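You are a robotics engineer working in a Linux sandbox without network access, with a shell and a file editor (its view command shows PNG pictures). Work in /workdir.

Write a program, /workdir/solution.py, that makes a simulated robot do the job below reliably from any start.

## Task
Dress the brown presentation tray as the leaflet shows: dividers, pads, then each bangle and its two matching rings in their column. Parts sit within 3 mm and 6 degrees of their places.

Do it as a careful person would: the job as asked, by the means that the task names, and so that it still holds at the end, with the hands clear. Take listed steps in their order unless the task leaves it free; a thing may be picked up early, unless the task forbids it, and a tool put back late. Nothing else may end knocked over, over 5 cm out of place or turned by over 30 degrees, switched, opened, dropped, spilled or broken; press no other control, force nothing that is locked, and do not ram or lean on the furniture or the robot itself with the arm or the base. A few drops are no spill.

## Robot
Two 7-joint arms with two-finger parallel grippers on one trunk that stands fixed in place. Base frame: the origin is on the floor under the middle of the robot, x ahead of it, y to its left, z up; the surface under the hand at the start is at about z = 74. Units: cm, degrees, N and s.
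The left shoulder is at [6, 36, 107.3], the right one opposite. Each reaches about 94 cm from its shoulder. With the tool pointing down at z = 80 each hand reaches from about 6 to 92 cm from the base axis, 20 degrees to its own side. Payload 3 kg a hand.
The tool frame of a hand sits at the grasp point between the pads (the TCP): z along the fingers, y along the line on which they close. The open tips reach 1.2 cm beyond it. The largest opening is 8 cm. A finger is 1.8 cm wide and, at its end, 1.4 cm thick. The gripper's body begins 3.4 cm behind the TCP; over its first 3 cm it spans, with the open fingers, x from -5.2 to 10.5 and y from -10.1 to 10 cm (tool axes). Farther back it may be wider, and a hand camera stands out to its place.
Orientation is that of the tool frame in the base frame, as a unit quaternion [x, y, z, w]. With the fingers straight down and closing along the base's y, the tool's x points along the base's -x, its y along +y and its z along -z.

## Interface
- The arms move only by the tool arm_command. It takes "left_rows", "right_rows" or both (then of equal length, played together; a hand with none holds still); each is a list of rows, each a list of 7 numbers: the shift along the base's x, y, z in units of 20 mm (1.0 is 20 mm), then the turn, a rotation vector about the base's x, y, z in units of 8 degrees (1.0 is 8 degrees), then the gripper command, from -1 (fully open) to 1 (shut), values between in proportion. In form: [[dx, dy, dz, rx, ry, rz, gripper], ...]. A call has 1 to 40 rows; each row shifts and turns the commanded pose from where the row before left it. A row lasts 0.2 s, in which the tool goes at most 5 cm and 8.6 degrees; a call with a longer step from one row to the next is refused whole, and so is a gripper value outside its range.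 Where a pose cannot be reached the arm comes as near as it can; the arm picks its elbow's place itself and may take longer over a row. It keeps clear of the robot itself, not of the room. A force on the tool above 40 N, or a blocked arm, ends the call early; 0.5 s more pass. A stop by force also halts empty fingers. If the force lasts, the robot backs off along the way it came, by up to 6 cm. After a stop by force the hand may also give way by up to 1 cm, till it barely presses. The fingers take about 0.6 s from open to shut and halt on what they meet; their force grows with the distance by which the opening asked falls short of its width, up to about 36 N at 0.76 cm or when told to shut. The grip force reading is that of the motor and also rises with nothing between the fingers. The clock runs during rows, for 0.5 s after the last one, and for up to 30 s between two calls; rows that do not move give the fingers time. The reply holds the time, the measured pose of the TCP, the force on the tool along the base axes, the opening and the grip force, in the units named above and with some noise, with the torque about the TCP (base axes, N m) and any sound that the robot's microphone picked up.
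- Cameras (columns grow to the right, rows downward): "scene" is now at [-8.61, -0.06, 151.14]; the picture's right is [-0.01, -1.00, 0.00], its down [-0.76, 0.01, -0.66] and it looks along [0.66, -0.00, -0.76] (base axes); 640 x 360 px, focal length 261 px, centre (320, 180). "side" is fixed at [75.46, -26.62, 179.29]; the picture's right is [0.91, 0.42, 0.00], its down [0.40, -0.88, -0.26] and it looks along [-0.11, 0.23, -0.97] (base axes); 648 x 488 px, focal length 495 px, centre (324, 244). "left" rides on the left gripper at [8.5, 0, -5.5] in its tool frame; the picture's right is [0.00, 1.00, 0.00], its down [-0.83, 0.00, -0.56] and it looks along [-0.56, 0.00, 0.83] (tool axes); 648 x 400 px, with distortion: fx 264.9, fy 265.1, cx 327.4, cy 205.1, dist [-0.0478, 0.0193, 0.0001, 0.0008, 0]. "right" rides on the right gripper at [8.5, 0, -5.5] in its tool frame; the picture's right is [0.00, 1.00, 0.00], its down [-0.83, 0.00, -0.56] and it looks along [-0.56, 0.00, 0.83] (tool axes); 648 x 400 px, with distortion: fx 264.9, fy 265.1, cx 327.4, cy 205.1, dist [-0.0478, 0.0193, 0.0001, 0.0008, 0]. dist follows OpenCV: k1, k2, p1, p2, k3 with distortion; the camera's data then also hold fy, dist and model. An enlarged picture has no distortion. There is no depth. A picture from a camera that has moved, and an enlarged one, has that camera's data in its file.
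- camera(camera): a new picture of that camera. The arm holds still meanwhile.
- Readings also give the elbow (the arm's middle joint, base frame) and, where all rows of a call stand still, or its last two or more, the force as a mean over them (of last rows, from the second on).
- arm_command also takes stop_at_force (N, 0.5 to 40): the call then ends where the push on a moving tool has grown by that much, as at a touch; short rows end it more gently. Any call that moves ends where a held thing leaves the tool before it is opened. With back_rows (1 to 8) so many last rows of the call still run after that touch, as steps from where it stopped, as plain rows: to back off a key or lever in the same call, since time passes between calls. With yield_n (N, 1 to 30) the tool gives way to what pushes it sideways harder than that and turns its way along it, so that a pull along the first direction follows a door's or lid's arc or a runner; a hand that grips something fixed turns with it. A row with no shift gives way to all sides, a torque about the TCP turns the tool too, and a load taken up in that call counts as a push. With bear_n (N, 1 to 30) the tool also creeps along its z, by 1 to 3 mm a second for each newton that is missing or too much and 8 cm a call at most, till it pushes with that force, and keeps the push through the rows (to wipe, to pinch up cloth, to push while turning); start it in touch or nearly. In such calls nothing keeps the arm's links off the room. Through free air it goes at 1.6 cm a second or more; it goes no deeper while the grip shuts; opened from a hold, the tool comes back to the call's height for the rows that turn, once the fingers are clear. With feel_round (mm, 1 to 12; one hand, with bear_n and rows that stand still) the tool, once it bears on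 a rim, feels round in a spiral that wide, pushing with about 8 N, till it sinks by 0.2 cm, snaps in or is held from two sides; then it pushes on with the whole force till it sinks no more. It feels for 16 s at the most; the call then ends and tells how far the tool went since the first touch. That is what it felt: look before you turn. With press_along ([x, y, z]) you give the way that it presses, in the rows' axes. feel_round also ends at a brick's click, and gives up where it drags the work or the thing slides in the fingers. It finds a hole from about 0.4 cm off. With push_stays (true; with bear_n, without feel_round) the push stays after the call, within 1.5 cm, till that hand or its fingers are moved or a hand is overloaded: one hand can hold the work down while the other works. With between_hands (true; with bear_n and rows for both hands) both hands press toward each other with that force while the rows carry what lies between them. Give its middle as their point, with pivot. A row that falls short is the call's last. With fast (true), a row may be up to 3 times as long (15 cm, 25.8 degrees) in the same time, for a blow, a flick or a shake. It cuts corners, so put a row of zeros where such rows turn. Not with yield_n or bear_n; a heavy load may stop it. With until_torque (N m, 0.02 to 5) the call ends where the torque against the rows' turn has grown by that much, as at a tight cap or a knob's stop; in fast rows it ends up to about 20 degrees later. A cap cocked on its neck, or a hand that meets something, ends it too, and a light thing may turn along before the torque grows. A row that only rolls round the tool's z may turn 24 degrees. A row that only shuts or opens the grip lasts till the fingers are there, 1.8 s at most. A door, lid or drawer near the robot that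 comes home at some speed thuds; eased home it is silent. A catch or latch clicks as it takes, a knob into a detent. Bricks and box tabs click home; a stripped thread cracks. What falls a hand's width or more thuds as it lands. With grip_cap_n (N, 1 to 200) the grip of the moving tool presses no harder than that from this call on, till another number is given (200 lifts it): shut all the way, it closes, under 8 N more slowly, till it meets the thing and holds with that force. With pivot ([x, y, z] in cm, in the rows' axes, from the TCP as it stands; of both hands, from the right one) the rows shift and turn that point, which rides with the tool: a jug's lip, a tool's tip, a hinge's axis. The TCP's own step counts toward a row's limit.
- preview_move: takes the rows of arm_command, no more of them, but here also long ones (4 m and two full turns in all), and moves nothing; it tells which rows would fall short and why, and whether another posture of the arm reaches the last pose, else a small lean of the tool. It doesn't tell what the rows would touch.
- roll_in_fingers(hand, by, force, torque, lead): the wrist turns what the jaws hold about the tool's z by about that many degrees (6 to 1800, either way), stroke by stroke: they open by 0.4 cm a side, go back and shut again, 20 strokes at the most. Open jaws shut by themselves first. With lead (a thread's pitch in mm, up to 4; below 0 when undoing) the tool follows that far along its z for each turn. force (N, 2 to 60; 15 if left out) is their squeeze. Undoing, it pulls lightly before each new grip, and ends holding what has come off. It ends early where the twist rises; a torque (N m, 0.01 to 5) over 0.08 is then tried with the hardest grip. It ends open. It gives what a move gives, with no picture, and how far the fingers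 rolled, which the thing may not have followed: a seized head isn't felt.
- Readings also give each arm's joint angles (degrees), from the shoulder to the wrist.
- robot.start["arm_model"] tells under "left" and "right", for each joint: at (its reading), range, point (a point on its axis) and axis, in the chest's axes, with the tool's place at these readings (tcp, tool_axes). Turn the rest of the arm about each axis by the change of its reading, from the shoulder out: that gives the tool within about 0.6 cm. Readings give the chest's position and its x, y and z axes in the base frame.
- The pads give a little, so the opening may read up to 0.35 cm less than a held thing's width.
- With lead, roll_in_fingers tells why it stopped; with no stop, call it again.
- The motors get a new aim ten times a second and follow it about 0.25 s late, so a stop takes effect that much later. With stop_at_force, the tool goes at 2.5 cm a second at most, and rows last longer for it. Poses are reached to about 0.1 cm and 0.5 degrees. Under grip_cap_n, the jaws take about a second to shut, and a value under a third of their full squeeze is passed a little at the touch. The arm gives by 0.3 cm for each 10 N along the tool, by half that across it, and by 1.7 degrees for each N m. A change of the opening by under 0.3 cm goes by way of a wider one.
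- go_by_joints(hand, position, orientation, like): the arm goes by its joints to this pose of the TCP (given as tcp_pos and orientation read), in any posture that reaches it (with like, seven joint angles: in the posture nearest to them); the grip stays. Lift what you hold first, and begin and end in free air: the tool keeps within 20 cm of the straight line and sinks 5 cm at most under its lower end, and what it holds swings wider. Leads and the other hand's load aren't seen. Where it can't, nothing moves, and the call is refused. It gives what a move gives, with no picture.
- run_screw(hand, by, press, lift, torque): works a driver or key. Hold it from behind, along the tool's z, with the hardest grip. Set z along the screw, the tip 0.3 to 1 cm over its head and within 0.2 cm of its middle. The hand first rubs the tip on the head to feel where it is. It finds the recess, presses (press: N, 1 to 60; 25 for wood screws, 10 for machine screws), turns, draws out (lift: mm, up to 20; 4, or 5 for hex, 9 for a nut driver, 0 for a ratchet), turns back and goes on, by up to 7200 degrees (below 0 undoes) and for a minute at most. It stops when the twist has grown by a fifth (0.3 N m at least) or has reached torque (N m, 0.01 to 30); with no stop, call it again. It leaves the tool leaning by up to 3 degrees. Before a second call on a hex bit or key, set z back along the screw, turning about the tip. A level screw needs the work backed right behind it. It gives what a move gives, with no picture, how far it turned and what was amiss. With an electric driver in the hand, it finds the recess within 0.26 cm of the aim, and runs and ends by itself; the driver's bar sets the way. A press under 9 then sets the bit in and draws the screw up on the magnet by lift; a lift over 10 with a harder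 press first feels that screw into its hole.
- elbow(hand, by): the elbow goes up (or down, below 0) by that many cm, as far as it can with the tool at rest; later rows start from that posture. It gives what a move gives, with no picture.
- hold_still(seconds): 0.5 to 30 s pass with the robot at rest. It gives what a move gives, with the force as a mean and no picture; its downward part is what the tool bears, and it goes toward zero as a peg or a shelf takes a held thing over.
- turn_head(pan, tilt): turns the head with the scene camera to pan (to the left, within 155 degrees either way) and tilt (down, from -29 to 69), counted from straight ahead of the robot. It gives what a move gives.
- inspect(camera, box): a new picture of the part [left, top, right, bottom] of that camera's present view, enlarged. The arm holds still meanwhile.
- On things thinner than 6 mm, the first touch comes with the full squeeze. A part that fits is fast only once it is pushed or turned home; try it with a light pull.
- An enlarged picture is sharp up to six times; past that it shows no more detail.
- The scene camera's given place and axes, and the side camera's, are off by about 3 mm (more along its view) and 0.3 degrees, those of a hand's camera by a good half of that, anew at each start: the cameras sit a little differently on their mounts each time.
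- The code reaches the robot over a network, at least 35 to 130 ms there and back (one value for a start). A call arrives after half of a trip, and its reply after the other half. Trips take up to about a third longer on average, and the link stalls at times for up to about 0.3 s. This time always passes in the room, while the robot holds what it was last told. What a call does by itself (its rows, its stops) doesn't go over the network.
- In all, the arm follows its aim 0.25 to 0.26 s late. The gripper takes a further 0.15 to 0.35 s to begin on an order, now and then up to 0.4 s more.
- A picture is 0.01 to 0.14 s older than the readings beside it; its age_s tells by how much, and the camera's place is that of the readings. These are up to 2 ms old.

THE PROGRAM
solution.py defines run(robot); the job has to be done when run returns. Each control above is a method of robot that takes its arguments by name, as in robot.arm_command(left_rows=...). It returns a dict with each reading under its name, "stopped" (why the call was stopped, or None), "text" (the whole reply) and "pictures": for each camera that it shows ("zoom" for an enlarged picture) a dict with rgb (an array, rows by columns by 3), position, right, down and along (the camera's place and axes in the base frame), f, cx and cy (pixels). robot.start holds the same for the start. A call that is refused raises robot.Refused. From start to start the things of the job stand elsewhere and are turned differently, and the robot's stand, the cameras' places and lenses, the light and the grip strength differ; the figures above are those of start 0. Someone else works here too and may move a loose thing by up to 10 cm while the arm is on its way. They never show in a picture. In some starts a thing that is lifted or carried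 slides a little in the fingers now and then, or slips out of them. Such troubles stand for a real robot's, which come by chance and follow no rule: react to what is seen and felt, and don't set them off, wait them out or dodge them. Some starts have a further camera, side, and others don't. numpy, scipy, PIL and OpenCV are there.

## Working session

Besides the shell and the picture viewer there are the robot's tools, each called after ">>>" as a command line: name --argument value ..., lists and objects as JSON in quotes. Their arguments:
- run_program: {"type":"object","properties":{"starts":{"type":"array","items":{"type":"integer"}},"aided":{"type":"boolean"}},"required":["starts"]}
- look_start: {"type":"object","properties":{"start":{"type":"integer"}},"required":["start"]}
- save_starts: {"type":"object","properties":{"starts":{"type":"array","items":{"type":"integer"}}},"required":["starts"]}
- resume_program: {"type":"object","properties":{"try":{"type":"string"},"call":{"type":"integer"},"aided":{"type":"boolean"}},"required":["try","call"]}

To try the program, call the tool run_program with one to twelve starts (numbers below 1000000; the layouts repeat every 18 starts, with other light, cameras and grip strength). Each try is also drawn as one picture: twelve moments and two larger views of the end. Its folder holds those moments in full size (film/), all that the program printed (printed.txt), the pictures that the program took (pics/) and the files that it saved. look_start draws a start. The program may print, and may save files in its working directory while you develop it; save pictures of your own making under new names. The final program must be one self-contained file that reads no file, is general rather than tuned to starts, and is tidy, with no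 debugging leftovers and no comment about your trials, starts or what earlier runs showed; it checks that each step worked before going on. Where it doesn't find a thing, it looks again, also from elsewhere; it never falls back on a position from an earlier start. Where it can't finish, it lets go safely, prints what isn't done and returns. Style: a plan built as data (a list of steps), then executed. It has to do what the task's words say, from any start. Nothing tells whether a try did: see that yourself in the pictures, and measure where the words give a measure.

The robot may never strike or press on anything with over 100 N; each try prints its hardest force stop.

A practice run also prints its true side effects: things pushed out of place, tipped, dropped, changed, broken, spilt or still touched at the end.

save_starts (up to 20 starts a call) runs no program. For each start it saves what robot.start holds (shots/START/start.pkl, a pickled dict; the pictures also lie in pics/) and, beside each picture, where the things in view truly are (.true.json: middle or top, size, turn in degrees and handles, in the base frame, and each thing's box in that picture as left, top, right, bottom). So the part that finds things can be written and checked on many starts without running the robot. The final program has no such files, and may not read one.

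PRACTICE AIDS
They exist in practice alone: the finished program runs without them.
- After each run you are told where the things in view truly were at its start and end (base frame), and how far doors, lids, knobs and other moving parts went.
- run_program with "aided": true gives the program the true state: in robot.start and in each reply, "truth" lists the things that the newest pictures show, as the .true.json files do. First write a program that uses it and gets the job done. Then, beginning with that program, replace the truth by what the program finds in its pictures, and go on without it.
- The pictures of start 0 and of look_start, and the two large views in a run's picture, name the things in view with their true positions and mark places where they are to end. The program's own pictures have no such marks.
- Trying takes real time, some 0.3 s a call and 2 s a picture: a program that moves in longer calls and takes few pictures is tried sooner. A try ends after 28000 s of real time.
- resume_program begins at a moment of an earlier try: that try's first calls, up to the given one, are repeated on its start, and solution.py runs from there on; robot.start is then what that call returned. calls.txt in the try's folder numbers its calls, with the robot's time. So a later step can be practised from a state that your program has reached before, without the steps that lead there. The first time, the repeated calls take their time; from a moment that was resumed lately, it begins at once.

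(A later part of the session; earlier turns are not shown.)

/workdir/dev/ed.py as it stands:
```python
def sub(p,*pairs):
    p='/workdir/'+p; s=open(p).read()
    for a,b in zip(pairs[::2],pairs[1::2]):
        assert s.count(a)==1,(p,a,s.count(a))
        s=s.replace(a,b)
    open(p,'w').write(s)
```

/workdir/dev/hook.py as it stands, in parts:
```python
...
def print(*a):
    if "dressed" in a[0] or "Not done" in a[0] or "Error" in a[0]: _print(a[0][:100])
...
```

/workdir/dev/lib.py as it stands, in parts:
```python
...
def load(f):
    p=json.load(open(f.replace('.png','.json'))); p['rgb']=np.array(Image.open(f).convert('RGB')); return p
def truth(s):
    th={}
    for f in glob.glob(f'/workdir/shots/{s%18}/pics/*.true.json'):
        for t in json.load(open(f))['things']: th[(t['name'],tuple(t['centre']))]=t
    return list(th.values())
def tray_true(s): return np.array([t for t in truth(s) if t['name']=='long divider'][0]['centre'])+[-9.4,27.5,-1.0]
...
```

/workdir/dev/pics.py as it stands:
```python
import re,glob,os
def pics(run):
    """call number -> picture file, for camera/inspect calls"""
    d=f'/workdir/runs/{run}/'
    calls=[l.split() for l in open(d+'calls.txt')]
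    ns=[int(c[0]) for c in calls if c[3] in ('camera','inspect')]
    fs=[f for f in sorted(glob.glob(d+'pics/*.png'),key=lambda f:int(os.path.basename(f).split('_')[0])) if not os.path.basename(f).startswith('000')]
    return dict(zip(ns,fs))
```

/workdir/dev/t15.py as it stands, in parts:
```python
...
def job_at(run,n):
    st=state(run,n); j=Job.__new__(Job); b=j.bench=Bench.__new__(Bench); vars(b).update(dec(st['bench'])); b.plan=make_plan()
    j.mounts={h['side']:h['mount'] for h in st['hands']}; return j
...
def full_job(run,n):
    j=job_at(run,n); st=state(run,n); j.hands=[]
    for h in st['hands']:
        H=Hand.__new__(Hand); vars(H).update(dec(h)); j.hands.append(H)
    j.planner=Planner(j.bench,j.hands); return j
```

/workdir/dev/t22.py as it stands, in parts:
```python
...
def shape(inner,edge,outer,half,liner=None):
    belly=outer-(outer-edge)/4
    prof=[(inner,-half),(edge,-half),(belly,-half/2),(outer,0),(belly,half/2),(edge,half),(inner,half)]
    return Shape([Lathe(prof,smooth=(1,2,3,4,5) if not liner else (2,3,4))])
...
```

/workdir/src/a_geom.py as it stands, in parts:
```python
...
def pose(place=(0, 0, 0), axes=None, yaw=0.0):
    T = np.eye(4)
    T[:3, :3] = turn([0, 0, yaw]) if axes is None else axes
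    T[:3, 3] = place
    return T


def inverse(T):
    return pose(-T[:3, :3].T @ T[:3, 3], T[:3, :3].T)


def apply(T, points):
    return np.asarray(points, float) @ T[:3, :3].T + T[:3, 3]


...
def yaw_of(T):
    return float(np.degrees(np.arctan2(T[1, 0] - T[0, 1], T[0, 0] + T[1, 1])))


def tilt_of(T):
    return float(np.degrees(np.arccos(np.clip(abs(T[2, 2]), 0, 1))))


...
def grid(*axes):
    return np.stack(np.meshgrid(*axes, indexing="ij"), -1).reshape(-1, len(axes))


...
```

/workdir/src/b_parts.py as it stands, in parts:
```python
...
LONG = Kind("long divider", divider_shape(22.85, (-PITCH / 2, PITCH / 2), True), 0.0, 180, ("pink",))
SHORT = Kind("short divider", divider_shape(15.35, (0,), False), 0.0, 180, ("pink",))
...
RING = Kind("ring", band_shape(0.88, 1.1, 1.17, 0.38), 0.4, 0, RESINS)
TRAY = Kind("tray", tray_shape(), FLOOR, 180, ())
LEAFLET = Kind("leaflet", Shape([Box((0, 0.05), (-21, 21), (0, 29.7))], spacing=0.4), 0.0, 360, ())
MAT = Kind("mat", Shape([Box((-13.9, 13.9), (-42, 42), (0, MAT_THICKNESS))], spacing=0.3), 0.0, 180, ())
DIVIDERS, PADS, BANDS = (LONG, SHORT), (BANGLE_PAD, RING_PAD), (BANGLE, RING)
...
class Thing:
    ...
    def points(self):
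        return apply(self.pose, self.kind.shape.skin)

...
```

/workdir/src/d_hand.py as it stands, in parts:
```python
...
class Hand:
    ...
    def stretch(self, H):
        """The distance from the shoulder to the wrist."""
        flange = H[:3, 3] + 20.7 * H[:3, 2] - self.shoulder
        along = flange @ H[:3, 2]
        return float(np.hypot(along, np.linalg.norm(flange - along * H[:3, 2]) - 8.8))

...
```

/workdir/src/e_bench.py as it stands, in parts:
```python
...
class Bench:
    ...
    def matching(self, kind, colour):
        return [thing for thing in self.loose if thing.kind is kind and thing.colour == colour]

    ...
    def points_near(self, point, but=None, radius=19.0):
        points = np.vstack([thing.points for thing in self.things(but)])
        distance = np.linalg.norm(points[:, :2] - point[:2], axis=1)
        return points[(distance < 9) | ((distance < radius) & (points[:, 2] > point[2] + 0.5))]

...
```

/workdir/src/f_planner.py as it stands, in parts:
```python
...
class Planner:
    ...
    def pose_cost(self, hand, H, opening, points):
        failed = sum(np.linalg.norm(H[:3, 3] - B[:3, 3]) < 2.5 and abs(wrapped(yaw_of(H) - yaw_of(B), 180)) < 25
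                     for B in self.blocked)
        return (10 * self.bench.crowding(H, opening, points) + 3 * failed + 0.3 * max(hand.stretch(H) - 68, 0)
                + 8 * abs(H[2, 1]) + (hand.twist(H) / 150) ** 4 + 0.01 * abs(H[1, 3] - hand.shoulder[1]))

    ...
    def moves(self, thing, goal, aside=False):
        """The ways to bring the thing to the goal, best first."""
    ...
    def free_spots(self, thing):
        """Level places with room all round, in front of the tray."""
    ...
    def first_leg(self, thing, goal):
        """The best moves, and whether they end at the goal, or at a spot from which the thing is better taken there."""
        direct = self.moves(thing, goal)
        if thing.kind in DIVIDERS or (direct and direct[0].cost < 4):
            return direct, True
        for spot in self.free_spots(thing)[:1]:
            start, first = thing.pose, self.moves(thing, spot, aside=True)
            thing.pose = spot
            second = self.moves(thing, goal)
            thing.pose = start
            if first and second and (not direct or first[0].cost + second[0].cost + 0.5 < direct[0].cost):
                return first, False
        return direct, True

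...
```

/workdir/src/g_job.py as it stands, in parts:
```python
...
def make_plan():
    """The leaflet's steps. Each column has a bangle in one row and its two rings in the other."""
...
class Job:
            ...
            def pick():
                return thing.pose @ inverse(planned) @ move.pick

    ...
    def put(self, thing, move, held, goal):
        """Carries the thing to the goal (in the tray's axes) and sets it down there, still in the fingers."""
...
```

```bash
cd /workdir && cat src/d_hand.py src/e_bench.py; cat dev/t15.py dev/lg.sh dev/resume.sh dev/ed.py
```

```text
# ------------------------------------------------------------------ the hands
# A hand's pose has its origin at the TCP, z back along the fingers, y along the line on which they
# close and x away from the camera.

FLIP = np.diag([-1.0, 1.0, -1.0])
UP = np.array([0.0, 0.0, 1.0])
CAMERA, SIGHT = np.array([-8.5, 0.0, 5.5]), np.array([0.56, 0.0, -0.83])
TIPS, WIDEST, FULL_STRETCH = 1.2, 8.0, 71.2
BODY = [Box((-2.6, 2.6), (-10.2, 10.2), (3.5, 12)), Box((-11, -2), (-1.6, 1.6), (5, 10.5)),
        Box((2, 5.4), (-4, 4), (4.5, 8.5)), Box((-7.5, 7.5), (-7.5, 7.5), (11, 26))]


class Trouble(Exception):
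    """Something didn't go as planned."""


def finger(opening, side):
    pieces = ((0.0, 1.45, (-TIPS, 0.8)), (0.4, 2.05, (0.8, 2.1)), (0.0, 2.65, (2.1, 3.5)))
    return [Box((-0.9, 0.9), (side * (opening / 2 + a), side * (opening / 2 + b)), z) for a, b, z in pieces]


def corners_of(boxes, margin=0.0):
    return np.vstack([grid(*zip(box.low - margin, box.high + margin)) for box in boxes])


class Hand:
    def __init__(self, robot, side):
        self.robot, self.side, self.sign = robot, side, 1 if side == "left" else -1
        self.shoulder = np.array(robot.start["chest position"]) + [6, 36 * self.sign, 0]
        self.home = pose(self.shoulder + [34, 6 * self.sign, 3])
        self.white = white_of(robot.start["pictures"][side])
        self.mount = np.zeros(6)
        self.read(robot.start)
        self.aim, self.opening = self.pose, min(self.width, WIDEST)

    def read(self, reply):
        axes = Rotation.from_quat(reply[self.side + "_orientation"]).as_matrix()
        self.pose = pose(reply[self.side + "_tcp_pos"], axes @ FLIP)
        self.elbow = np.array(reply[self.side + "_elbow"])
        self.width = reply[self.side + "_width"]
        self.force = np.array(reply[self.side + "_contact_force"])
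        self.moment = np.array(reply[self.side + "_moment"])

    @property
    def place(self):
        return self.pose[:3, 3]

    # What the arm can do.

    def bearing(self, point):
        return float(np.degrees(np.arctan2(point[1] - self.shoulder[1], point[0] - self.shoulder[0])))

    def twist(self, H):
        """The last joint's angle from the middle of its range."""
        return wrapped(yaw_of(H) - self.bearing(H[:3, 3]) + 45 * self.sign)

    def heading(self, H):
        """The yaw, counted the way that the last joint has to turn."""
        return self.twist(H) + self.bearing(H[:3, 3]) - 45 * self.sign

    def stretch(self, H):
        """The distance from the shoulder to the wrist."""
        flange = H[:3, 3] + 20.7 * H[:3, 2] - self.shoulder
        along = flange @ H[:3, 2]
        return float(np.hypot(along, np.linalg.norm(flange - along * H[:3, 2]) - 8.8))

    def reaches(self, H):
        return H[2, 2] > 0.6 and 22 < self.stretch(H) < FULL_STRETCH and abs(self.twist(H)) < 145

    def path(self, A, B, stride):
        """The poses after A up to B, a row apart."""
        yaws = np.array([self.heading(A), self.heading(B)])
        tilts = np.array([turn_vector(H[:3, :3] @ turn([0, 0, -yaw])) for H, yaw in zip((A, B), yaws)])
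        angle = np.hypot(np.ptp(yaws), np.linalg.norm(tilts[1] - tilts[0]))
        count = int(max(np.linalg.norm(B[:3, 3] - A[:3, 3]) / stride, angle / 7.5)) + 1
        shares = [np.array([1 - k / count, k / count]) for k in range(1, count + 1)]
        return [pose(s @ [A[:3, 3], B[:3, 3]], turn(s @ tilts) @ turn([0, 0, s @ yaws])) for s in shares]

    def rows(self, poses):
        grip = float(np.clip(1 - 2 * self.opening / WIDEST, -1, 1))
        return [[*map(float, (B[:3, 3] - A[:3, 3]) / 2), *map(float, turn_vector(B[:3, :3] @ A[:3, :3].T) / 8), grip]
                for A, B in zip(poses, poses[1:])]

    def can_follow(self, targets):
        poses = [self.aim]
        for target in targets:
            poses += self.path(poses[-1], target, 100)[::-8][::-1]
        try:
            reply = self.robot.preview_move(**{self.side + "_rows": self.rows(poses)})
        except self.robot.Refused:
            return True
        return "fall short" not in reply["text"]

    # Moves.

    def play(self, poses, **options):
        """Runs the poses as rows, and keeps track of the pose that the arm is aiming at. Tells what stopped it."""
        reply = self.robot.arm_command(**{self.side + "_rows": self.rows([self.aim] + poses)}, **options)
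        self.read(reply)
        start, self.aim = self.aim, poses[-1]
        error = difference(self.aim, self.pose)
        if reply["stopped"] or "bear_n" in options or not within(error, 0.7, 3):
            self.aim = self.pose
        elif np.linalg.norm(self.aim[:3, 3] - start[:3, 3]) > 1 and np.linalg.norm(self.force) < 2.5:
            self.aim = nudged(self.aim, 0.3 * error)
        return reply["stopped"]

    def go(self, *targets, stride=3.5, rest=0):
        """Moves through free air."""
        for waypoints in (targets, targets[-1:]):
            poses = []
            for target in waypoints:
                poses += self.path(poses[-1] if poses else self.aim, target, stride)
            poses += poses[-1:] * rest
            for first in range(0, len(poses), 40):
                stopped = self.play(poses[first:first + 40])
                if stopped:
                    raise Trouble(stopped.split(";")[0])
            error = difference(targets[-1], self.pose)
            if within(error, 0.7, 3):
                return
            if not within(error, 3, 12):
                break
        raise Trouble(f"the {self.side} arm fell short")

    def steady(self, target):
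        """Works the small error of a move out, as far as the joints' friction lets it."""
        for _ in range(5):
            error = (target[:3, 3] - self.place) * [1, 1, 0]
            if np.linalg.norm(error) < 0.06:
                return
            self.play([shifted(self.aim, 0.6 * error)] * 2)

    def feel(self, target, force=4.0):
        """Moves slowly to the target, or till it touches something. Tells whether it did."""
        start = self.aim
        stride = max(0.25, np.linalg.norm(target[:3, 3] - start[:3, 3]) / 30)
        stopped = self.play(self.path(start, target, stride)[:39] + [target], stop_at_force=force)
        if stopped:
            way = target[:3, 3] - start[:3, 3]
            share = np.clip((self.place - start[:3, 3]) @ way / (way @ way + 1e-9), 0, 1)
            on_line = nudged(start, share * difference(start, target))
            if np.linalg.norm(on_line[:3, 3] - self.place) < 0.4:
                self.aim = on_line
        return bool(stopped)

    def grip(self, opening, **options):
        self.opening = opening
        self.play([self.aim], **options)

    def raise_elbow(self):
        """Undoes the elbow's drift to one side, where it would come near the wall or block the head's view."""
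        sideways = unit(np.cross(UP, self.place - self.shoulder))
        if abs((self.elbow - self.shoulder) @ sideways) > 7:
            self.read(self.robot.elbow(hand=self.side, by=20))
            self.aim = self.pose

    def look(self):
        """A picture from the hand's camera, with the fingers masked."""
        view = View(self.robot.camera(camera=self.side)["pictures"][self.side], self.mount, self.white)
        for side in (-1, 1):
            view.cover(apply(self.pose, corners_of(finger(self.width, side), 0.1)))
        return view


# ------------------------------------------------------------------ what is known about the bench

WORK_AREA = ((-34, 28), (-48, 54))      # where things are looked for, in the tray's axes
HAND_ROOM = (47, 60)                    # to either side of the tray: where hands prefer to stay, and have to


class Bench:
    def __init__(self, robot, plan):
        self.robot, self.plan = robot, plan
        self.white, self.mount = white_of(robot.start["pictures"]["scene"]), np.zeros(6)
        self.tray = self.mat = self.leaflet = self.overview = None
        self.floor = TABLE_Z + MAT_THICKNESS + FLOOR
        self.loose, self.placed = [], {}
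        self.mirages = []               # sightings that a closer look didn't bear out

    def things(self, but=None):
        everything = [self.tray, self.mat, self.leaflet, *self.placed.values(), *self.loose]
        return [thing for thing in everything if thing and thing is not but]

    def blockers(self, but=None):
        return [thing for thing in self.things(but) if thing is not self.mat]

    @property
    def table(self):
        return self.floor - FLOOR - MAT_THICKNESS

    def places(self, xs, ys, step, lift=0.0):
        """A grid in the tray's axes, laid on the table, the mat and the tray's floor."""
        points = apply(self.tray.pose, grid(span(*xs, step), span(*ys, step), [-FLOOR / 2]))
        in_tray = self.tray.holds(points)
        points[:, 2] = self.table + MAT_THICKNESS / 2
        on_mat = self.mat.holds(points) if self.mat else 0.5
        points[:, 2] = self.table + MAT_THICKNESS * on_mat + FLOOR * in_tray + lift
        return points

    def places_near(self, point, radius, step, lift):
        x, y, _ = apply(inverse(self.tray.pose), point)
        return self.places((x - radius, x + radius), (y - radius, y + radius), step, lift)

    # The scene camera.

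    def zoom(self, points):
        overview = self.overview
        pixels = overview.project(points)
        low = np.clip(pixels.min(0) - 3, 0, [overview.width - 24, overview.height - 24])
        high = np.clip(pixels.max(0) + 3, low + 24, [overview.width, overview.height])
        reply = self.robot.inspect(camera="scene", box=[int(v) for v in (*low, *high)])
        return View(reply["pictures"]["zoom"], self.mount, self.white)

    def find_tray(self):
        """The tray's pose as the head sees it, turning if need be."""
        turns = [turn([0, 0, angle]) for angle in range(-45, 46, 3)]
        for head in (None, (0, 50), (25, 45), (-25, 45)):
            if head:
                self.robot.turn_head(pan=head[0], tilt=head[1])
            self.overview = View(self.robot.camera(camera="scene")["pictures"]["scene"], self.mount, self.white)
            places = grid(span(35, 95, 0.6), span(-35, 35, 0.6), [self.floor])
            for _, rough in search(TRAY.shape, self.overview, turns, places, 0.6, best=3, apart=4):
                view = self.zoom(apply(rough, TRAY.shape.corners * [1.8, 1.5, 1]))
                near = rough[:3, 3] + grid(span(-3, 3, 0.2), span(-3, 3, 0.2), [0])
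                close = [turn([0, 0, yaw_of(rough) + angle]) for angle in range(-4, 5, 2)]
                for _, T in search(TRAY.shape, view, close, near, 0.2):
                    fit = refine(TRAY.shape, T, [view], (0.4, 0.4, 0.02, 0.05, 0.05, 1.5))
                    if fit.quality > 0.45:
                        return fit.pose
        raise Trouble("the tray isn't to be seen")

    def find_furniture(self):
        """The tray, the mat and the leaflet, which the hands have to keep clear of."""
        self.tray = Thing(TRAY, self.find_tray())
        view = self.overview

        def best(kind, turns, xs, doubt):
            places = apply(self.tray.pose, grid(span(*xs, 0.5), span(-16, 16, 0.5), [-FLOOR - MAT_THICKNESS]))
            for _, T in search(kind.shape, view, [self.tray.pose[:3, :3] @ axes for axes in turns], places, 0.5):
                fit = refine(kind.shape, T, [view], doubt)
                return Thing(kind, fit.pose) if fit.quality > CREDIBLE else None

        self.mat = best(MAT, [np.eye(3)], (-8, 6), (0.5, 0.5, 0.05, 0.05, 0.05, 0.5))
        leans = [turn([0, 0, yaw]) @ turn([0, lean, 0]) for yaw in range(-12, 13, 3) for lean in range(17, 36, 3)]
        self.leaflet = best(LEAFLET, leans, (9, 32), (0.7, 0.5, 0.05, 0.3, 2, 2))

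    def correct(self, tray):
        """Moves what the scene camera has found, and its mount, to agree with a closer look at the tray."""
        shift = pose(tray[:3, 3] - self.tray.place)
        self.overview.pose = shift @ self.overview.pose
        self.mount = difference(self.overview.given, self.overview.pose)
        for thing in self.things(self.tray):
            thing.pose = shift @ thing.pose
        self.tray.pose, self.floor = tray, tray[2, 3]

    def move_tray(self, T):
        """What is in the tray goes along."""
        motion = T @ inverse(self.tray.pose)
        for thing in (self.tray, *self.placed.values()):
            thing.pose = motion @ thing.pose

    def follow_tray(self, views):
        """Measures the tray anew, since it slides on the mat. Tells whether the views show it."""
        level = pose([*self.tray.place[:2], self.floor], yaw=yaw_of(self.tray.pose))
        for wider in (1, 3):
            doubt = (0.25 * wider, 0.25 * wider, 0.1, 0.1, 0.1, 0.6 * wider)
            fit = refine(TRAY.shape, level, views, doubt, self.blockers(self.tray))
            if fit.quality > 0.55 and fit.seen > 0.15:
                self.move_tray(fit.pose)
                return True
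        return False

    def tray_view(self, hand):
        """An enlarged picture of the tray and what is over it, made to agree with the last measure of the tray."""
        view = self.zoom(apply(self.tray.pose, grid((-9, 11), (-15, 15), (0, 6))))
        for box in BODY + finger(hand.width, -1) + finger(hand.width, 1):
            view.cover(apply(hand.pose, corners_of([box], 0.1)))
        fit = refine(TRAY.shape, self.tray.pose, [view], (0.2, 0.2, 0.02, 0.05, 0.05, 0.3), self.blockers(self.tray))
        if fit.quality > CREDIBLE:
            view.pose = self.tray.pose @ inverse(fit.pose) @ view.pose
        return view

    def survey(self, kinds, look, near, any_way=False):
        """Goes over the work area, from near on, till no thing of these kinds is missing.

        look gives a picture of some points, or None.
        """
        found = []
        xs, ys = (np.linspace(*limits, count + 1) for limits, count in zip(WORK_AREA, (2, 3)))
        tiles = list(itertools.product(zip(xs, xs[1:]), zip(ys, ys[1:])))
        tiles.sort(key=lambda tile: np.linalg.norm(apply(self.tray.pose, [*np.mean(tile, 1), 0]) - near))
        for x, y in tiles:
            wanted = [kind for kind in kinds if any(self.missing(kind, colour) > 0 for colour in kind.colours)]
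            view = wanted and look(apply(self.tray.pose, grid(x + np.array([-5, 8]), y + np.array([-9, 9]), [-1.5])))
            for kind in wanted if view else ():
                step = 0.25 if kind is RING else 0.4
                places = self.places(x, y, step, kind.rest + (0.7 if kind is RING or any_way else 0))
                found += spot(kind, view, places, step, self.blockers(), 9 if kind is RING else 5, any_way, 0.25 + any_way)
            self.take_in([thing for thing in found if thing.quality > 0.55])
        self.take_in([thing for thing in found if not any(clash(thing, mirage) for mirage in self.mirages)])

    def take_in(self, found):
        """Keeps the best sightings that are still wanted and leave room for each other."""
        for thing in sorted(found, key=lambda thing: -thing.quality):
            if self.missing(thing.kind, thing.colour) > 0 and not any(clash(thing, other) for other in self.loose):
                self.loose.append(thing)

    def matching(self, kind, colour):
        return [thing for thing in self.loose if thing.kind is kind and thing.colour == colour]

    def missing(self, kind, colour):
        wanted = [step for step in self.plan if step.kind is kind and step.colour == colour and step.name not in self.placed]
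        return len(wanted) - len(self.matching(kind, colour))

    # Room for a hand.

    def points_near(self, point, but=None, radius=19.0):
        points = np.vstack([thing.points for thing in self.things(but)])
        distance = np.linalg.norm(points[:, :2] - point[:2], axis=1)
        return points[(distance < 9) | ((distance < radius) & (points[:, 2] > point[2] + 0.5))]

    def crowding(self, H, opening, points):
        """How far a hand at H comes into the room that it should leave to the things and the table."""
        boxes = finger(opening, -1) + finger(opening, 1) + BODY
        margins = np.array([0.2] * 6 + [0.8, 1.5, 1.0, 1.5])
        low, high = np.array([box.low for box in boxes]), np.array([box.high for box in boxes])
        local = apply(inverse(H), points)[:, None]
        gaps = np.maximum(low - local, local - high).max(2).min(0, initial=9.0)
        corners = apply(H, np.where(grid(*[[0, 1]] * 3)[:, None], high, low))
        gaps = np.minimum(gaps, corners[..., 2].min(0) - self.table)
        aside = np.abs(apply(inverse(self.tray.pose), corners)[..., 1]).max()
        return np.maximum(margins - gaps, 0).sum() + 0.02 * max(aside - HAND_ROOM[0], 0) + max(aside - HAND_ROOM[1], 0)
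from lib import *
import re,sys
# replay sightings and in_place checks of a run
def state(run,n):
    fs=sorted(glob.glob(f'/workdir/runs/{run}/state_*.pkl'),key=lambda f:int(f.split('_')[-1][:-4]))
    return pickle.load(open([f for f in fs if int(f.split('_')[-1][:-4])<n][-1],'rb'))
K={k.name:k for k in (*DIVIDERS,*PADS,*BANDS,TRAY,MAT,LEAFLET)}
def dec(v):
    if isinstance(v,tuple) and len(v) and isinstance(v[0],str) and v[0]=='THING': return Thing(K[v[1]],*v[2:])
    if isinstance(v,list): return [dec(x) for x in v]
    if isinstance(v,dict): return {k:dec(x) for k,x in v.items()}
    return v
def job_at(run,n):
    st=state(run,n); j=Job.__new__(Job); b=j.bench=Bench.__new__(Bench); vars(b).update(dec(st['bench'])); b.plan=make_plan()
    j.mounts={h['side']:h['mount'] for h in st['hands']}; return j
def view_at(run,n,j):
    f=pics(run)[n]; side=os.path.basename(f)[:-4].split('_')[1]
    return view_of(f,j.mounts.get(side,j.bench.mount))
if __name__=='__main__':
  plan={s.name:s for s in make_plan()}
  for run in sys.argv[1:]:
    for l in open(f'/workdir/runs/{run}/log.txt'):
        m=re.match(r'\[(\d+) \d+s\]   in_place (.*) (True|False) (\[.*?\]) q (\S+) est-true (\[.*\])',l)
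        if m and 'divider' not in m[2]:
            n=int(m[1]); j=job_at(run,n); v=view_at(run,n,j); st=plan[m[2]]; b=j.bench
            old=np.array(m[4][1:-1].split(),float); et=np.array(m[6][1:-1].split(),float)
            b.follow_tray([v]); goal=b.tray.pose@st.goal
            f=refine_at_rest(st.kind.shape,goal,[v],(.3,.3,.4,4,4,2),[b.tray,*b.placed.values()],.05)
            e=difference(goal,nearest_copy(st.kind,f.pose,goal))
            print(run[-1],m[2].ljust(17),old,m[5],'->',e,round(f.quality,2),' est-true',(et+e[:3]-old[:3]))
def full_job(run,n):
    j=job_at(run,n); st=state(run,n); j.hands=[]
    for h in st['hands']:
        H=Hand.__new__(Hand); vars(H).update(dec(h)); j.hands.append(H)
    j.planner=Planner(j.bench,j.hands); return j
#!/bin/bash
# lg.sh RUNDIR [grep pattern] ; env FROM, TO = call numbers
awk -v a=${FROM:-0} -v b=${TO:-99999} '/^\[[0-9]+ /{n=substr($1,2)+0; if(n>=a&&n<=b)print}' /workdir/runs/$1/log.txt | grep -E "${2:-.}" | sed 's/  */ /g; s/\[ /[/g; s/ \]/]/g; s/\([][ -]\)0\./\1./g' | cut -c1-${W:-200}
#!/bin/bash
# resume.sh RUN CALL ["extra python"]
/workdir/dev/build.sh dev "_resume('$(base64 -w0 /workdir/runs/$1/state_$2.pkl)')
$3"
def sub(p,*pairs):
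    p='/workdir/'+p; s=open(p).read()
    for a,b in zip(pairs[::2],pairs[1::2]):
        assert s.count(a)==1,(p,a,s.count(a))
        s=s.replace(a,b)
    open(p,'w').write(s)
```

```bash
cd /workdir && cat dev/lib.py | head -70; ls dev; ls runs; ls runs/* | head -30; nproc; free -g | head -2
```

```text
import json,glob,os,pickle,time
from PIL import Image
import cv2
for _f in sorted(glob.glob('/workdir/src/[a-y]_*.py')): exec(compile(open(_f).read(),_f,'exec'))
np.set_printoptions(precision=2,suppress=True,linewidth=160)
def load(f):
    p=json.load(open(f.replace('.png','.json'))); p['rgb']=np.array(Image.open(f).convert('RGB')); return p
def truth(s):
    th={}
    for f in glob.glob(f'/workdir/shots/{s%18}/pics/*.true.json'):
        for t in json.load(open(f))['things']: th[(t['name'],tuple(t['centre']))]=t
    return list(th.values())
def tray_true(s): return np.array([t for t in truth(s) if t['name']=='long divider'][0]['centre'])+[-9.4,27.5,-1.0]
def draw(view,items,col=(0,255,0)):
    im=np.zeros((400,648,3),np.uint8); im[:view.height,:view.width]=view.rgb[:400]
    im[:view.height,:view.width][view.covered[:400]>0]//=2
    for sh,T in items:
        for q in view.outline(sh,T,200)[1]:
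            if np.abs(q).max()<5000: cv2.circle(im,tuple(np.round(q).astype(int)),0,col,-1)
    return im
def sheet(ims,f='/workdir/dev/m1.png',cols=3,scale=1):
    ims=list(ims)
    while len(ims)%cols: ims.append(ims[0]*0)
    a=np.vstack([np.hstack(ims[i:i+cols]) for i in range(0,len(ims),cols)])
    if scale!=1: a=cv2.resize(a,None,fx=scale,fy=scale,interpolation=cv2.INTER_AREA)
    Image.fromarray(a).save(f)
def view_of(f,mount=None):
    d=os.path.dirname(f); cam=os.path.basename(f)[:-4].split('_')[1]; cam='scene' if cam=='zoom' else cam
    return View(load(f),np.zeros(6) if mount is None else np.array(mount),white_of(load(f'{d}/000_{cam}.png')))
def crop(view,items,centre,half=60,z=4):
    c=np.round(view.project(np.array(centre,float))).astype(int); x0=int(np.clip(c[0]-half,0,view.width-2*half)); y0=int(np.clip(c[1]-half,0,view.height-2*half))
    im=cv2.resize(view.rgb[y0:y0+2*half,x0:x0+2*half],None,fx=z,fy=z,interpolation=cv2.INTER_CUBIC)
    for sh,T in items:
        for q in view.outline(sh,T,400)[1]:
            if np.abs(q).max()<5000: cv2.circle(im,tuple(np.round((q-[x0,y0]+.5)*z-.5).astype(int)),1,(0,255,0),-1)
    return im
from pics import pics
a.png
b.png
base.py
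build.sh
c.png
ed.py
geo2.py
geo3.py
geo4.py
geo_tray.py
hook.py
lg.sh
lib.py
lsthings.py
m1.png
m2.png
mont.py
o1.txt
o2.txt
pics.py
resume.sh
rings.pkl
src_013
t1.py
t10.py
t11.py
t12.py
t13.py
t14.py
t15.py
t16.py
t17.py
t18.py
t19.py
t2.py
t20.py
t21.py
t22.py
t23.py
t24.py
t3.py
t4.py
t5.py
t6.py
t7.py
t8.py
t9.py
v0.py
002_start0
003_start0
003_start1
003_start2
003_start3
003_start4
003_start5
003_start6
003_start7
003_start8
004_start0
005_start10
005_start11
005_start12
005_start13
005_start14
005_start15
005_start16
005_start17
005_start9
006_start0
007_start0
008_start2
009_start0
010_start0
010_start2
010_start3
011_start0
011_start2
011_start3
011_start5
012_start0
012_start2
012_start3
012_start5
013_start0
013_start1
013_start2
013_start3
013_start4
013_start5
runs/002_start0:
calls.txt
film
film.png
pics
printed.txt
solution.py

runs/003_start0:
calls.txt
film
film.png
pics
printed.txt
solution.py

runs/003_start1:
calls.txt
film
film.png
pics
printed.txt
solution.py

runs/003_start2:
calls.txt
film
film.png
pics
printed.txt
2
               total        used        free      shared  buff/cache   available
Mem:               3           0           3           0           0           3
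```

```bash
cd /workdir/dev && cat t24.py; cat > t25.py <<'E'
from t15 import *
import cProfile,pstats
run='013_start0'
L=[l for l in open(f'/workdir/runs/{run}/log.txt') if 'STEP' in l]
plan={s.name:s for s in make_plan()}
pr=cProfile.Profile()
for l in L:
    m=re.match(r'\[(\d+) \d+s\] STEP (.*) cpu',l); n=int(m[1]); st=plan[m[2]]
    j=full_job(run,n+1); b=j.bench
    th=b.matching(st.kind,st.colour)
    if not th: continue
    t=time.process_time(); pr.enable(); mv,d=j.planner.first_leg(th[0],b.tray.pose@st.goal); pr.disable()
    print(st.name,round(time.process_time()-t,1),d,len(mv),mv and (mv[0].hand.side,round(mv[0].cost,1),round(mv[0].grasp.cost,1)))
pstats.Stats(pr).sort_stats('cumtime').print_stats(14)
E
python t25.py 2>&1 | cut -c1-150
```

```text
exec(open('t23.py').read().split("for p in [")[0])
sh=band_shape(.87,1.1,1.17,.38); ims=[]
for c,v,H,true in Hd:
    f=refine(sh,H@pose([0,0,-.6]),[v],(.3,.06,.2,2.5,2,1),(),pose([0,0,.7]))
    print(c,apply(inverse(H),true),H[:3,:3].T@(f.pose[:3,3]-true),round(f.quality,2),round(f.seen,2))
for k in (0,2,4,6,7,10,12,15):
    c,v,H,true=Hd[k]
    v.rgb=np.clip(v.rgb*1.5,0,255).astype(np.uint8); v.rgb[v.covered>0]//=2
    ims.append(crop(v,[(sh,pose(true))],true,52,3))
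sheet(ims,cols=4)
long divider 0.2 True 8 ('right', np.float64(0.6), 0.0)
left short divider 0.4 True 8 ('right', np.float64(1.5), 0.0)
right short divider 0.3 True 8 ('right', np.float64(1.3), 0.0)
left bangle pad 1.1 True 8 ('left', np.float64(3.6), 0.0)
middle bangle pad 1.1 True 8 ('left', np.float64(3.8), 0.0)
right bangle pad 2.5 True 8 ('left', np.float64(4.3), 0.0)
left ring pad 0.7 True 8 ('left', np.float64(0.5), 0.0)
middle ring pad 0.4 True 8 ('left', np.float64(0.7), 0.0)
right ring pad 0.5 True 8 ('left', np.float64(0.9), 0.0)
red bangle 32.0 True 8 ('left', np.float64(5.7), 0.8)
yellow bangle 19.6 True 8 ('left', np.float64(6.7), 0.0)
green bangle 7.8 True 8 ('left', np.float64(11.3), 0.8)
green bangle 2.9 True 8 ('left', np.float64(2.9), 0.8)
left red ring 9.0 True 8 ('right', np.float64(1.7), 0.0)
right red ring 4.0 True 8 ('right', np.float64(1.5), 1.0)
left yellow ring 15.2 True 8 ('right', np.float64(2.1), 1.0)
right yellow ring 6.5 True 8 ('right', np.float64(1.5), 1.0)
left green ring 2.5 True 8 ('right', np.float64(1.1), 0.0)
right green ring 2.9 True 8 ('right', np.float64(1.0), 0.0)
         2888406 function calls in 109.679 seconds

   Ordered by: cumulative time
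   List reduced from 137 to 14 due to restriction <14>

   ncalls  tottime  percall  cumtime  percall filename:lineno(function)
       19    0.001    0.000  109.679    5.773 /workdir/src/f_planner.py:108(first_leg)
       27    0.217    0.008  107.780    3.992 /workdir/src/f_planner.py:81(moves)
      693    0.049    0.000  103.584    0.149 /workdir/src/f_planner.py:69(poses)
     6312    0.167    0.000  102.710    0.016 /workdir/src/f_planner.py:63(pose_cost)
     6312   45.746    0.007  102.035    0.016 /workdir/src/e_bench.py:160(crowding)
      273    0.003    0.000   71.507    0.262 /workdir/src/f_planner.py:74(puts)
    32920   50.968    0.002   50.968    0.002 {method 'reduce' of 'numpy.ufunc' objects}
    12624    0.084    0.000   47.516    0.004 {method 'max' of 'numpy.ndarray' objects}
    12874    0.052    0.000    3.517    0.000 {method 'min' of 'numpy.ndarray' objects}
   193640    0.255    0.000    3.214    0.000 /workdir/src/d_hand.py:59(heading)
    21314    2.599    0.000    2.615    0.000 /workdir/src/a_geom.py:32(apply)
   207829    0.382    0.000    2.377    0.000 /workdir/src/d_hand.py:55(twist)
```

```bash
cd /workdir/dev && python - <<'E'
from ed import sub
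sub('src/e_bench.py','''        local = apply(inverse(H), points)[:, None]
        gaps = np.maximum(low - local, local - high).max(2).min(0, initial=9.0)
        corners = apply(H, np.where(grid(*[[0, 1]] * 3)[:, None], high, low))
        gaps = np.minimum(gaps, corners[..., 2].min(0) - self.table)
''','''        corners = apply(H, np.where(grid(*[[0, 1]] * 3)[:, None], high, low))
        gaps = corners[..., 2].min(0) - self.table
        local = apply(inverse(H), points[points[:, 2] > (self.table + gaps - margins).min()]).T.astype(np.float32, order="C")
        for k, (middle, half) in enumerate(np.stack([high + low, high - low], 1).astype(np.float32)[..., None] / 2):
            gaps[k] = (np.abs(local - middle) - half).max(0).min(initial=gaps[k])
''')
sub('src/f_planner.py','''        if thing.kind in DIVIDERS or (direct and direct[0].cost < 4):
            return direct, True
        for spot in self.free_spots(thing)[:1]:
            start, first = thing.pose, self.moves(thing, spot, aside=True)
            thing.pose = spot
            second = self.moves(thing, goal)
            thing.pose = start
            if first and second and (not direct or first[0].cost + second[0].cost + 0.5 < direct[0].cost):
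                return first, False
''','''        if thing.kind in DIVIDERS or (direct and direct[0].cost < 5):
            return direct, True
        for spot in self.free_spots(thing)[:1]:
            start, first = thing.pose, self.moves(thing, spot, aside=True)
            thing.pose = spot
            second = self.moves(thing, goal)
            thing.pose = start
            if first and second and (not direct or first[0].cost + second[0].cost + 2 < direct[0].cost):
                return first, False
''')
E
python t25.py 2>&1 | cut -c1-150 | head -34; head -30 t14.py; grep -l "Planner" *.py
```

```text
long divider 0.1 True 8 ('right', np.float64(0.6), 0.0)
left short divider 0.1 True 8 ('right', np.float64(1.5), 0.0)
right short divider 0.1 True 8 ('right', np.float64(1.3), 0.0)
left bangle pad 0.1 True 8 ('left', np.float64(3.6), 0.0)
middle bangle pad 0.1 True 8 ('left', np.float64(3.8), 0.0)
right bangle pad 0.1 True 8 ('left', np.float64(4.3), 0.0)
left ring pad 0.1 True 8 ('left', np.float64(0.5), 0.0)
middle ring pad 0.1 True 8 ('left', np.float64(0.7), 0.0)
right ring pad 0.1 True 8 ('left', np.float64(0.9), 0.0)
red bangle 5.7 True 8 ('left', np.float64(5.7), 0.8)
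yellow bangle 3.5 True 8 ('left', np.float64(6.7), 0.0)
green bangle 1.9 True 8 ('left', np.float64(11.3), 0.8)
green bangle 0.5 True 8 ('left', np.float64(2.9), 0.8)
left red ring 1.1 True 8 ('right', np.float64(1.7), 0.0)
right red ring 0.4 True 8 ('right', np.float64(1.5), 1.0)
left yellow ring 1.7 True 8 ('right', np.float64(2.1), 1.0)
right yellow ring 0.7 True 8 ('right', np.float64(1.5), 1.0)
left green ring 0.4 True 8 ('right', np.float64(1.1), 0.0)
right green ring 0.5 True 8 ('right', np.float64(1.0), 0.0)
         3289627 function calls in 17.362 seconds

   Ordered by: cumulative time
   List reduced from 137 to 14 due to restriction <14>

   ncalls  tottime  percall  cumtime  percall filename:lineno(function)
       19    0.001    0.000   17.362    0.914 /workdir/src/f_planner.py:108(first_leg)
       25    0.234    0.009   15.972    0.639 /workdir/src/f_planner.py:81(moves)
      670    0.043    0.000   11.374    0.017 /workdir/src/f_planner.py:69(poses)
     6239    0.144    0.000   10.385    0.002 /workdir/src/f_planner.py:63(pose_cost)
     6239    4.232    0.001    9.781    0.002 /workdir/src/e_bench.py:160(crowding)
      262    0.003    0.000    5.832    0.022 /workdir/src/f_planner.py:74(puts)
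   193176    0.274    0.000    3.516    0.000 /workdir/src/d_hand.py:59(heading)
   207210    0.412    0.000    2.569    0.000 /workdir/src/d_hand.py:55(twist)
   400386    1.930    0.000    1.930    0.000 /workdir/src/d_hand.py:52(bearing)
from lib import *
import sys
# offline survey of the zoom pictures of a run (tiles in the old order)
for run,s in (('010_start0',0),('010_start2',2),('010_start3',3)):
    d=f'/workdir/runs/{run}/pics/'
    class R: start={'pictures':{'scene':load(d+'000_scene.png')}}
    b=Bench(R(),make_plan()); ov=view_of(d+'000_scene.png')
    zs=[view_of(f) for f in sorted(glob.glob(d+'*_zoom.png'))[:7]]
    b.tray=Thing(TRAY,refine(TRAY.shape,pose(tray_true(s)*[1,1,0]+[0,0,75.5]),[zs[0]],(0.4,0.4,0.02,0.05,0.05,1.5)).pose); b.find_furniture(view_of(sorted(glob.glob(d+'*_scene.png'))[1]))
    def look(p): return min(zs[1:],key=lambda v:np.linalg.norm(v.project(p.mean(0))-[320,180]))
    t=time.process_time(); b.survey(DIVIDERS+PADS+BANDS,look,b.tray.place)
    print(len(b.loose),round(time.process_time()-t),"; ".join(f"{t.colour[0]}{t.kind.name[0]} {t.place[0]:.0f},{t.place[1]:.0f} {t.quality:.2f}" for t in b.loose))
    for t in truth(s):
        if 'pad' in t['name']:
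            P=pose(np.array(t['centre'])-[0,0,1.6 if 'bangle' in t['name'] else 2.0]); v=look(P[None,:3,3]); skin=BANGLE_PAD.shape.skin; r=np.hypot(*skin[:,:2].T)
            top=v.sample(v.tensor,apply(P,skin[(skin[:,2]>3.1)&(r<1.9)])); print('  ',t['name'],np.sqrt(np.percentile(top[:,0]+top[:,2],90)).round(3),np.sqrt(2*v.faint).round(3),round(.45*v.pixel_size(P[:3,3]),3))
t15.py
```

```bash
cd /workdir/dev && cat > t26.py <<'E'
from t15 import *
def bench_of(s):
    st=pickle.load(open(f'/workdir/shots/{s}/start.pkl','rb'))
    class R: start=st
    j=Job(R(),make_plan()); b=j.bench
    b.tray=Thing(TRAY,pose(tray_true(s)*[1,1,0]+[0,0,75.5]))
    j0=job_at('013_start0',60).bench; M=b.tray.pose@inverse(j0.tray.pose)
    b.mat=Thing(MAT,M@j0.mat.pose); b.leaflet=Thing(LEAFLET,M@j0.leaflet.pose)
    seen=[]
    for t in truth(s):
        k=[k for k in (*DIVIDERS,*PADS,*BANDS) if t['name'].endswith(k.name)]
        if not k or any(np.linalg.norm(np.array(t['centre'])-c)<.3 for c in seen): continue
        k=k[0]; seen.append(np.array(t['centre']))
        mid=(k.shape.low+k.shape.high)/2
        yaw=t.get('yaw',0)
        if k in DIVIDERS: yaw=0 if t['size'][0]>t['size'][1] else 90; yaw+=t.get('yaw',0)
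        b.loose.append(Thing(k,pose(np.array(t['centre'])-mid,yaw=yaw),t['name'].split()[0] if k in BANDS else k.colours[0]))
    for h in j.hands: h.aim=h.home
    return j
if __name__=='__main__':
  for s in map(int,sys.argv[1:]):
    j=bench_of(s); b=j.bench; out=[]
    for st in b.plan:
        goal=b.tray.pose@st.goal; th=b.matching(st.kind,st.colour)
        if not th: b.placed[st.name]=Thing(st.kind,goal,st.colour); continue
        th=min(th,key=lambda t:np.linalg.norm(t.place-goal[:3,3]))
        mv,d=j.planner.first_leg(th,goal)
        o=''.join(w[0] for w in st.name.split())+':'+(f'{mv[0].hand.side[0]}{mv[0].cost:.0f}' if mv else 'NONE')
        if mv and not d:
            th.pose=j.planner.free_spots(th)[0]; mv,d=j.planner.first_leg(th,goal); o+=f'>{mv[0].hand.side[0]}{mv[0].cost:.0f}'
        out.append(o); th.pose=goal; b.loose.remove(th); b.placed[st.name]=th
    print(s,' '.join(out),flush=True)
E
python - <<'E'
import json,glob
for t in json.load(open('/workdir/shots/1/pics/000_scene.true.json'))['things'][:8]: print(t)
E
(python t26.py 0 1 2 3 4 5 6 7 8 > o1.txt 2>&1 &  python t26.py 9 10 11 12 13 14 15 16 17 > o2.txt 2>&1; wait); cat o1.txt o2.txt
```

```text
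{'name': 'long divider', 'centre': [86.9, -22.5, 76.5], 'size': [22.9, 0.3, 2.5], 'yaw': -90.0, 'tilt': 0, 'foot_top_z': [75.3, 77.8], 'box': [372, 152, 426, 161]}
{'name': 'short divider', 'centre': [80.5, -22.5, 76.5], 'size': [15.4, 0.3, 2.5], 'yaw': -90.0, 'tilt': 0, 'foot_top_z': [75.3, 77.8], 'box': [381, 162, 420, 170]}
{'name': 'short divider', 'centre': [83.7, -22.5, 76.5], 'size': [15.4, 0.3, 2.5], 'yaw': -90.0, 'tilt': 0, 'foot_top_z': [75.3, 77.8], 'box': [381, 157, 419, 165]}
{'name': 'bangle pad', 'centre': [55.9, 21.4, 75.6], 'size': [7.1, 7.1, 3.2], 'yaw': -121.0, 'tilt': 0, 'foot_top_z': [74.0, 77.2], 'box': [272, 194, 298, 215]}
{'name': 'red resin bangle', 'centre': [86.4, 26.3, 75.8], 'size': [6.6, 6.5, 1.6], 'yaw': -57.0, 'tilt': 0, 'foot_top_z': [75.0, 76.6], 'box': [281, 144, 295, 156]}
{'name': 'ring pad', 'centre': [55.8, 35.3, 76.0], 'size': [7.1, 7.1, 4.0], 'yaw': 104.0, 'tilt': 0, 'foot_top_z': [74.0, 78.0], 'box': [238, 193, 259, 210]}
{'name': 'yellow resin ring', 'centre': [70.5, -18.5, 76.4], 'size': [2.4, 2.4, 0.8], 'yaw': -90.0, 'tilt': 0, 'foot_top_z': [76.0, 76.8]}
{'name': 'yellow resin ring', 'centre': [65.5, -13.5, 76.4], 'size': [2.4, 2.4, 0.8], 'yaw': -90.0, 'tilt': 0, 'foot_top_z': [76.0, 76.8]}
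0 ld:r1 lsd:r1 rsd:r1 lbp:l4 mbp:l4 rbp:l4 lrp:l1 mrp:l1 rrp:l1 rb:l1 yb:l1 gb:l4 lrr:r1 rrr:r1 lyr:r1 ryr:r1
1 ld:r29 lsd:r10 rsd:r2 lbp:l4 mbp:l4 rbp:l1>r7 lrp:l1 mrp:l3 rrp:l1 rb:l3 yb:l13>l1 gb:l5 lrr:l4 rrr:r1>l4 lyr:l5 ryr:l13
2 ld:r1 lsd:r1 rsd:r1 lbp:l3 mbp:l4 rbp:l3 lrp:l1 mrp:l1 rrp:l1 rb:l0 yb:l0 gb:l1 lrr:l1 rrr:r1 lyr:r1 ryr:r1
3 ld:r1 lsd:r1 rsd:r1 lbp:l4 mbp:l4 rbp:l4 lrp:l1 mrp:r1 rrp:l1 rb:l1 yb:l1 gb:l1 lrr:r1 rrr:r1 lyr:r1 ryr:r1
4 ld:r0 lsd:r1 rsd:r1 lbp:l4 mbp:l4 rbp:l1>r4 lrp:l1 mrp:l2 rrp:l2 rb:l1 yb:l7 gb:l2>r1 lrr:r1 rrr:r1 lyr:r1 ryr:r1
5 ld:r1 lsd:r1 rsd:r1 lbp:l3 mbp:l5 rbp:l4 lrp:l1 mrp:l1 rrp:l1 rb:l0 yb:l1 gb:l1 lrr:l1 rrr:r1 lyr:r1 ryr:r1
6 ld:r1 lsd:r1 rsd:r1 lbp:l4 mbp:l4 rbp:l4 lrp:l1 mrp:l1 rrp:l2 rb:l0 yb:l0 gb:l6 lrr:l1 rrr:r1 lyr:r1 ryr:r1
7 ld:r0 lsd:r1 rsd:r1 lbp:l4 mbp:l4 rbp:l4 lrp:l1 mrp:r1 rrp:l1 rb:l1 yb:l1 gb:l1 lrr:r1 rrr:r1 lyr:r1 ryr:r1
8 ld:r1 lsd:r1 rsd:r1 lbp:l4 mbp:l3 rbp:l4 lrp:l0 mrp:l1 rrp:l1 rb:l0 yb:l0 gb:l2 lrr:l1 rrr:r1 lyr:l1 ryr:r1
9 ld:r0 lsd:r1 rsd:r1 lbp:l4 mbp:l4 rbp:r4 lrp:l1 mrp:l1 rrp:l1 rb:l1 yb:l1 gb:l4 lrr:r1 rrr:r1 lyr:r1 ryr:r1
10 ld:r1 lsd:r1 rsd:r1 lbp:l4 mbp:l4 rbp:l4 lrp:l1 mrp:l1 rrp:l2 rb:l0 yb:l2 gb:l1 lrr:l1 rrr:r1 lyr:r1 ryr:r1
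11 ld:r0 lsd:r1 rsd:r1 lbp:l4 mbp:l4 rbp:r4 lrp:l1 mrp:l9 rrp:l1 rb:l2 yb:l1 gb:l3 lrr:r1 rrr:r1 lyr:r1 ryr:r1
12 ld:r1 lsd:r1 rsd:r1 lbp:l4 mbp:l4 rbp:l2>r4 lrp:l1 mrp:l1 rrp:l1 rb:l1 yb:l1 gb:l7 lrr:r1 rrr:r1 lyr:l2 ryr:r1
13 ld:r1 lsd:r1 rsd:r1 lbp:l3 mbp:l4 rbp:l3 lrp:l1 mrp:l1 rrp:l1 rb:l0 yb:l2 gb:l1 lrr:l1 rrr:r1 lyr:l1 ryr:r1
14 ld:r0 lsd:r1 rsd:r1 lbp:l4 mbp:l4 rbp:l1>r4 lrp:l1 mrp:l2 rrp:l2 rb:l1 yb:l1 gb:l5>r1 lrr:r1 rrr:r1 lyr:r1 ryr:r1
15 ld:r1 lsd:r1 rsd:r1 lbp:l3 mbp:l4 rbp:l4 lrp:l1 mrp:l1 rrp:l1 rb:l1 yb:l0 gb:l1 lrr:l1 rrr:r1 lyr:l1 ryr:r1
16 ld:r1 lsd:r1 rsd:r1 lbp:l3 mbp:l4 rbp:l4 lrp:l1 mrp:l0 rrp:l1 rb:l0 yb:l0 gb:l1 lrr:l1 rrr:r1 lyr:r1 ryr:r1
17 ld:r2 lsd:r2 rsd:r1 lbp:l3 mbp:l4 rbp:l6 lrp:l1 mrp:l1 rrp:l1 rb:l0 yb:l0 gb:l4 lrr:l1 rrr:r1 lyr:l1 ryr:r4
```

```bash
cd /workdir/dev && cat > t27.py <<'E'
from t26 import *
run='013_start0'
L=[l for l in open(f'/workdir/runs/{run}/log.txt') if 'STEP' in l and 'bangle cpu' in l]
plan={s.name:s for s in make_plan()}
def show(j,th,goal):
    mv=j.planner.moves(th,goal)[0]; b=j.bench
    print(th.place,tilt_of(th.pose),'cost',round(mv.cost,1),mv.hand.side,'pick',round(j.planner.pose_cost(mv.hand,mv.pick,mv.grasp.wide,b.points_near(th.place,th)),1),'put',round(j.planner.pose_cost(mv.hand,mv.put,mv.grasp.hold.slack,b.points_near(goal[:3,3],th)),1),mv.pick[:3,3],round(yaw_of(mv.pick)),round(tilt_of(mv.pick)),mv.put[:3,3],round(yaw_of(mv.put)),round(tilt_of(mv.put)), round(mv.hand.stretch(mv.pick)),round(mv.hand.stretch(mv.put)))
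for l in L[:3]:
    m=re.match(r'\[(\d+) \d+s\] STEP (.*) cpu',l); n=int(m[1]); st=plan[m[2]]
    j=full_job(run,n+1); b=j.bench
    show(j,b.matching(st.kind,st.colour)[0],b.tray.pose@st.goal)
print([ (k,t.place) for k,t in b.placed.items()][3:], b.tray.place)
j=bench_of(1); b=j.bench
for st in b.plan:
    goal=b.tray.pose@st.goal; th=b.matching(st.kind,st.colour)
    if not th: b.placed[st.name]=Thing(st.kind,goal,st.colour); continue
    th=min(th,key=lambda t:np.linalg.norm(t.place-goal[:3,3]))
    if st.kind in (LONG,SHORT,RING): print(st.name,end=' '); show(j,th,goal)
    th.pose=goal; b.loose.remove(th); b.placed[st.name]=th
E
python t27.py; ../dev/lg.sh 013_start1 'choose|TROUBLE' | head -8
```

```text
[51.47  6.04 75.15] 20.52114714895408 cost 5.7 left pick 4.2 put 0.5 [51.3   6.07 75.88] -166 13 [71.41  7.61 79.4 ] -135 8 43 64
[74.51 17.99 75.29] 0.22572025963468012 cost 6.7 left pick 6.3 put 0.4 [74.51 17.99 76.04] -30 0 [63.97 -0.07 79.39] -30 0 63 60
[84.57 27.32 74.3 ] 0.6939157939594051 cost 11.3 left pick 9.0 put 1.5 [84.51 27.4  75.04] -60 8 [71.46 -7.36 79.41] -75 8 70 68
[('left bangle pad', array([71.37,  7.54, 75.52])), ('middle bangle pad', array([63.93, -0.01, 75.52])), ('right bangle pad', array([71.48, -7.46, 75.52])), ('left ring pad', array([63.87,  7.49, 75.52])), ('middle ring pad', array([71.43,  0.04, 75.52])), ('right ring pad', array([63.98, -7.51, 75.52])), ('red bangle', array([71.37,  7.54, 77.32])), ('yellow bangle', array([63.93, -0.01, 77.32]))] [67.68  0.02 75.52]
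long divider [ 86.9  -22.5   75.25] 0.0 cost 28.6 right pick 9.9 put 12.0 [ 86.85 -22.66  77.31] 92 25 [77.5   4.84 77.57] 90 24 71 71
left short divider [ 80.5  -22.5   75.25] 0.0 cost 9.7 right pick 1.2 put 6.5 [ 80.5  -24.61  77.33] 90 16 [75.39  8.75 77.58] 0 16 67 70
right short divider [ 83.7  -22.5   75.25] 0.0 cost 2.4 right pick 0.8 put 1.2 [ 83.7  -24.5   77.35] 90 0 [75.5   1.25 77.6 ] 0 0 70 71
left red ring [ 70.5 -13.5  76.4] 0.0 cost 4.4 left pick 1.3 put 2.1 [ 70.48 -13.46  76.7 ] -60 8 [73.75 14.34 77.9 ] -90 8 71 62
right red ring [ 65.5 -23.5  76.4] 0.0 cost 7.5 left pick 1.5 put 4.2 [ 65.44 -23.44  76.69] -45 16 [73.73 10.78 77.89] -75 16 71 61
left yellow ring [ 65.5 -13.5  76.4] 0.0 cost 5.0 left pick 0.5 put 3.6 [ 65.49 -13.46  76.7 ] -75 8 [81.24  6.84 77.9 ] -75 8 67 71
right yellow ring [ 70.5 -18.5  76.4] 0.0 cost 13.4 left pick 1.5 put 9.2 [ 70.32 -18.32  77.27] -45 16 [81.19  3.44 77.87] -75 16 71 71
[37 71s] choose right cost 24.5/4.8 pick [87.34 -22.66 76.88] yaw 91.0 tilt 24.6 put [77.43 4.85 77.59] yaw 90.1 tilt 23.9 
[56 105s] choose right cost 8.8/1.6 pick [80.96 -24.65 76.91] yaw 89.9 tilt 15.8 put [75.37 8.75 77.58] yaw .2 tilt 16.2 
[75 140s] choose right cost 2.4/0.0 pick [84.15 -24.53 76.93] yaw 89.8 tilt .6 put [75.49 1.29 77.61] yaw .1 tilt .1 
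[95 182s] choose left cost 4.4/0.0 pick [63.1 8.29 77.73] yaw -90.0 tilt .1 put [81.23 12.59 78.42] yaw -135.0 tilt .1 
[111 209s] choose left cost 3.7/0.0 pick [56.22 21.42 76.57] yaw -76.2 tilt .2 put [73.81 5.14 78.44] yaw -45.0 tilt .0 
[127 236s] choose left cost .6/0.0 pick [75.31 42.61 77.56] yaw -44.8 tilt .3 put [53.53 5.15 76.92] yaw -45.0 tilt .0 RELAY
[148 276s] choose right cost 7.5/3.2 pick [53.37 4.96 77.] yaw 45.3 tilt 16.1 put [81.19 -2.45 78.38] yaw 45.1 tilt 16.0 
[165 309s] choose left cost .5/0.0 pick [65.93 25.41 77.8] yaw -89.7 tilt .5 put [73.85 14.44 78.18] yaw -90.4 tilt .0 
```

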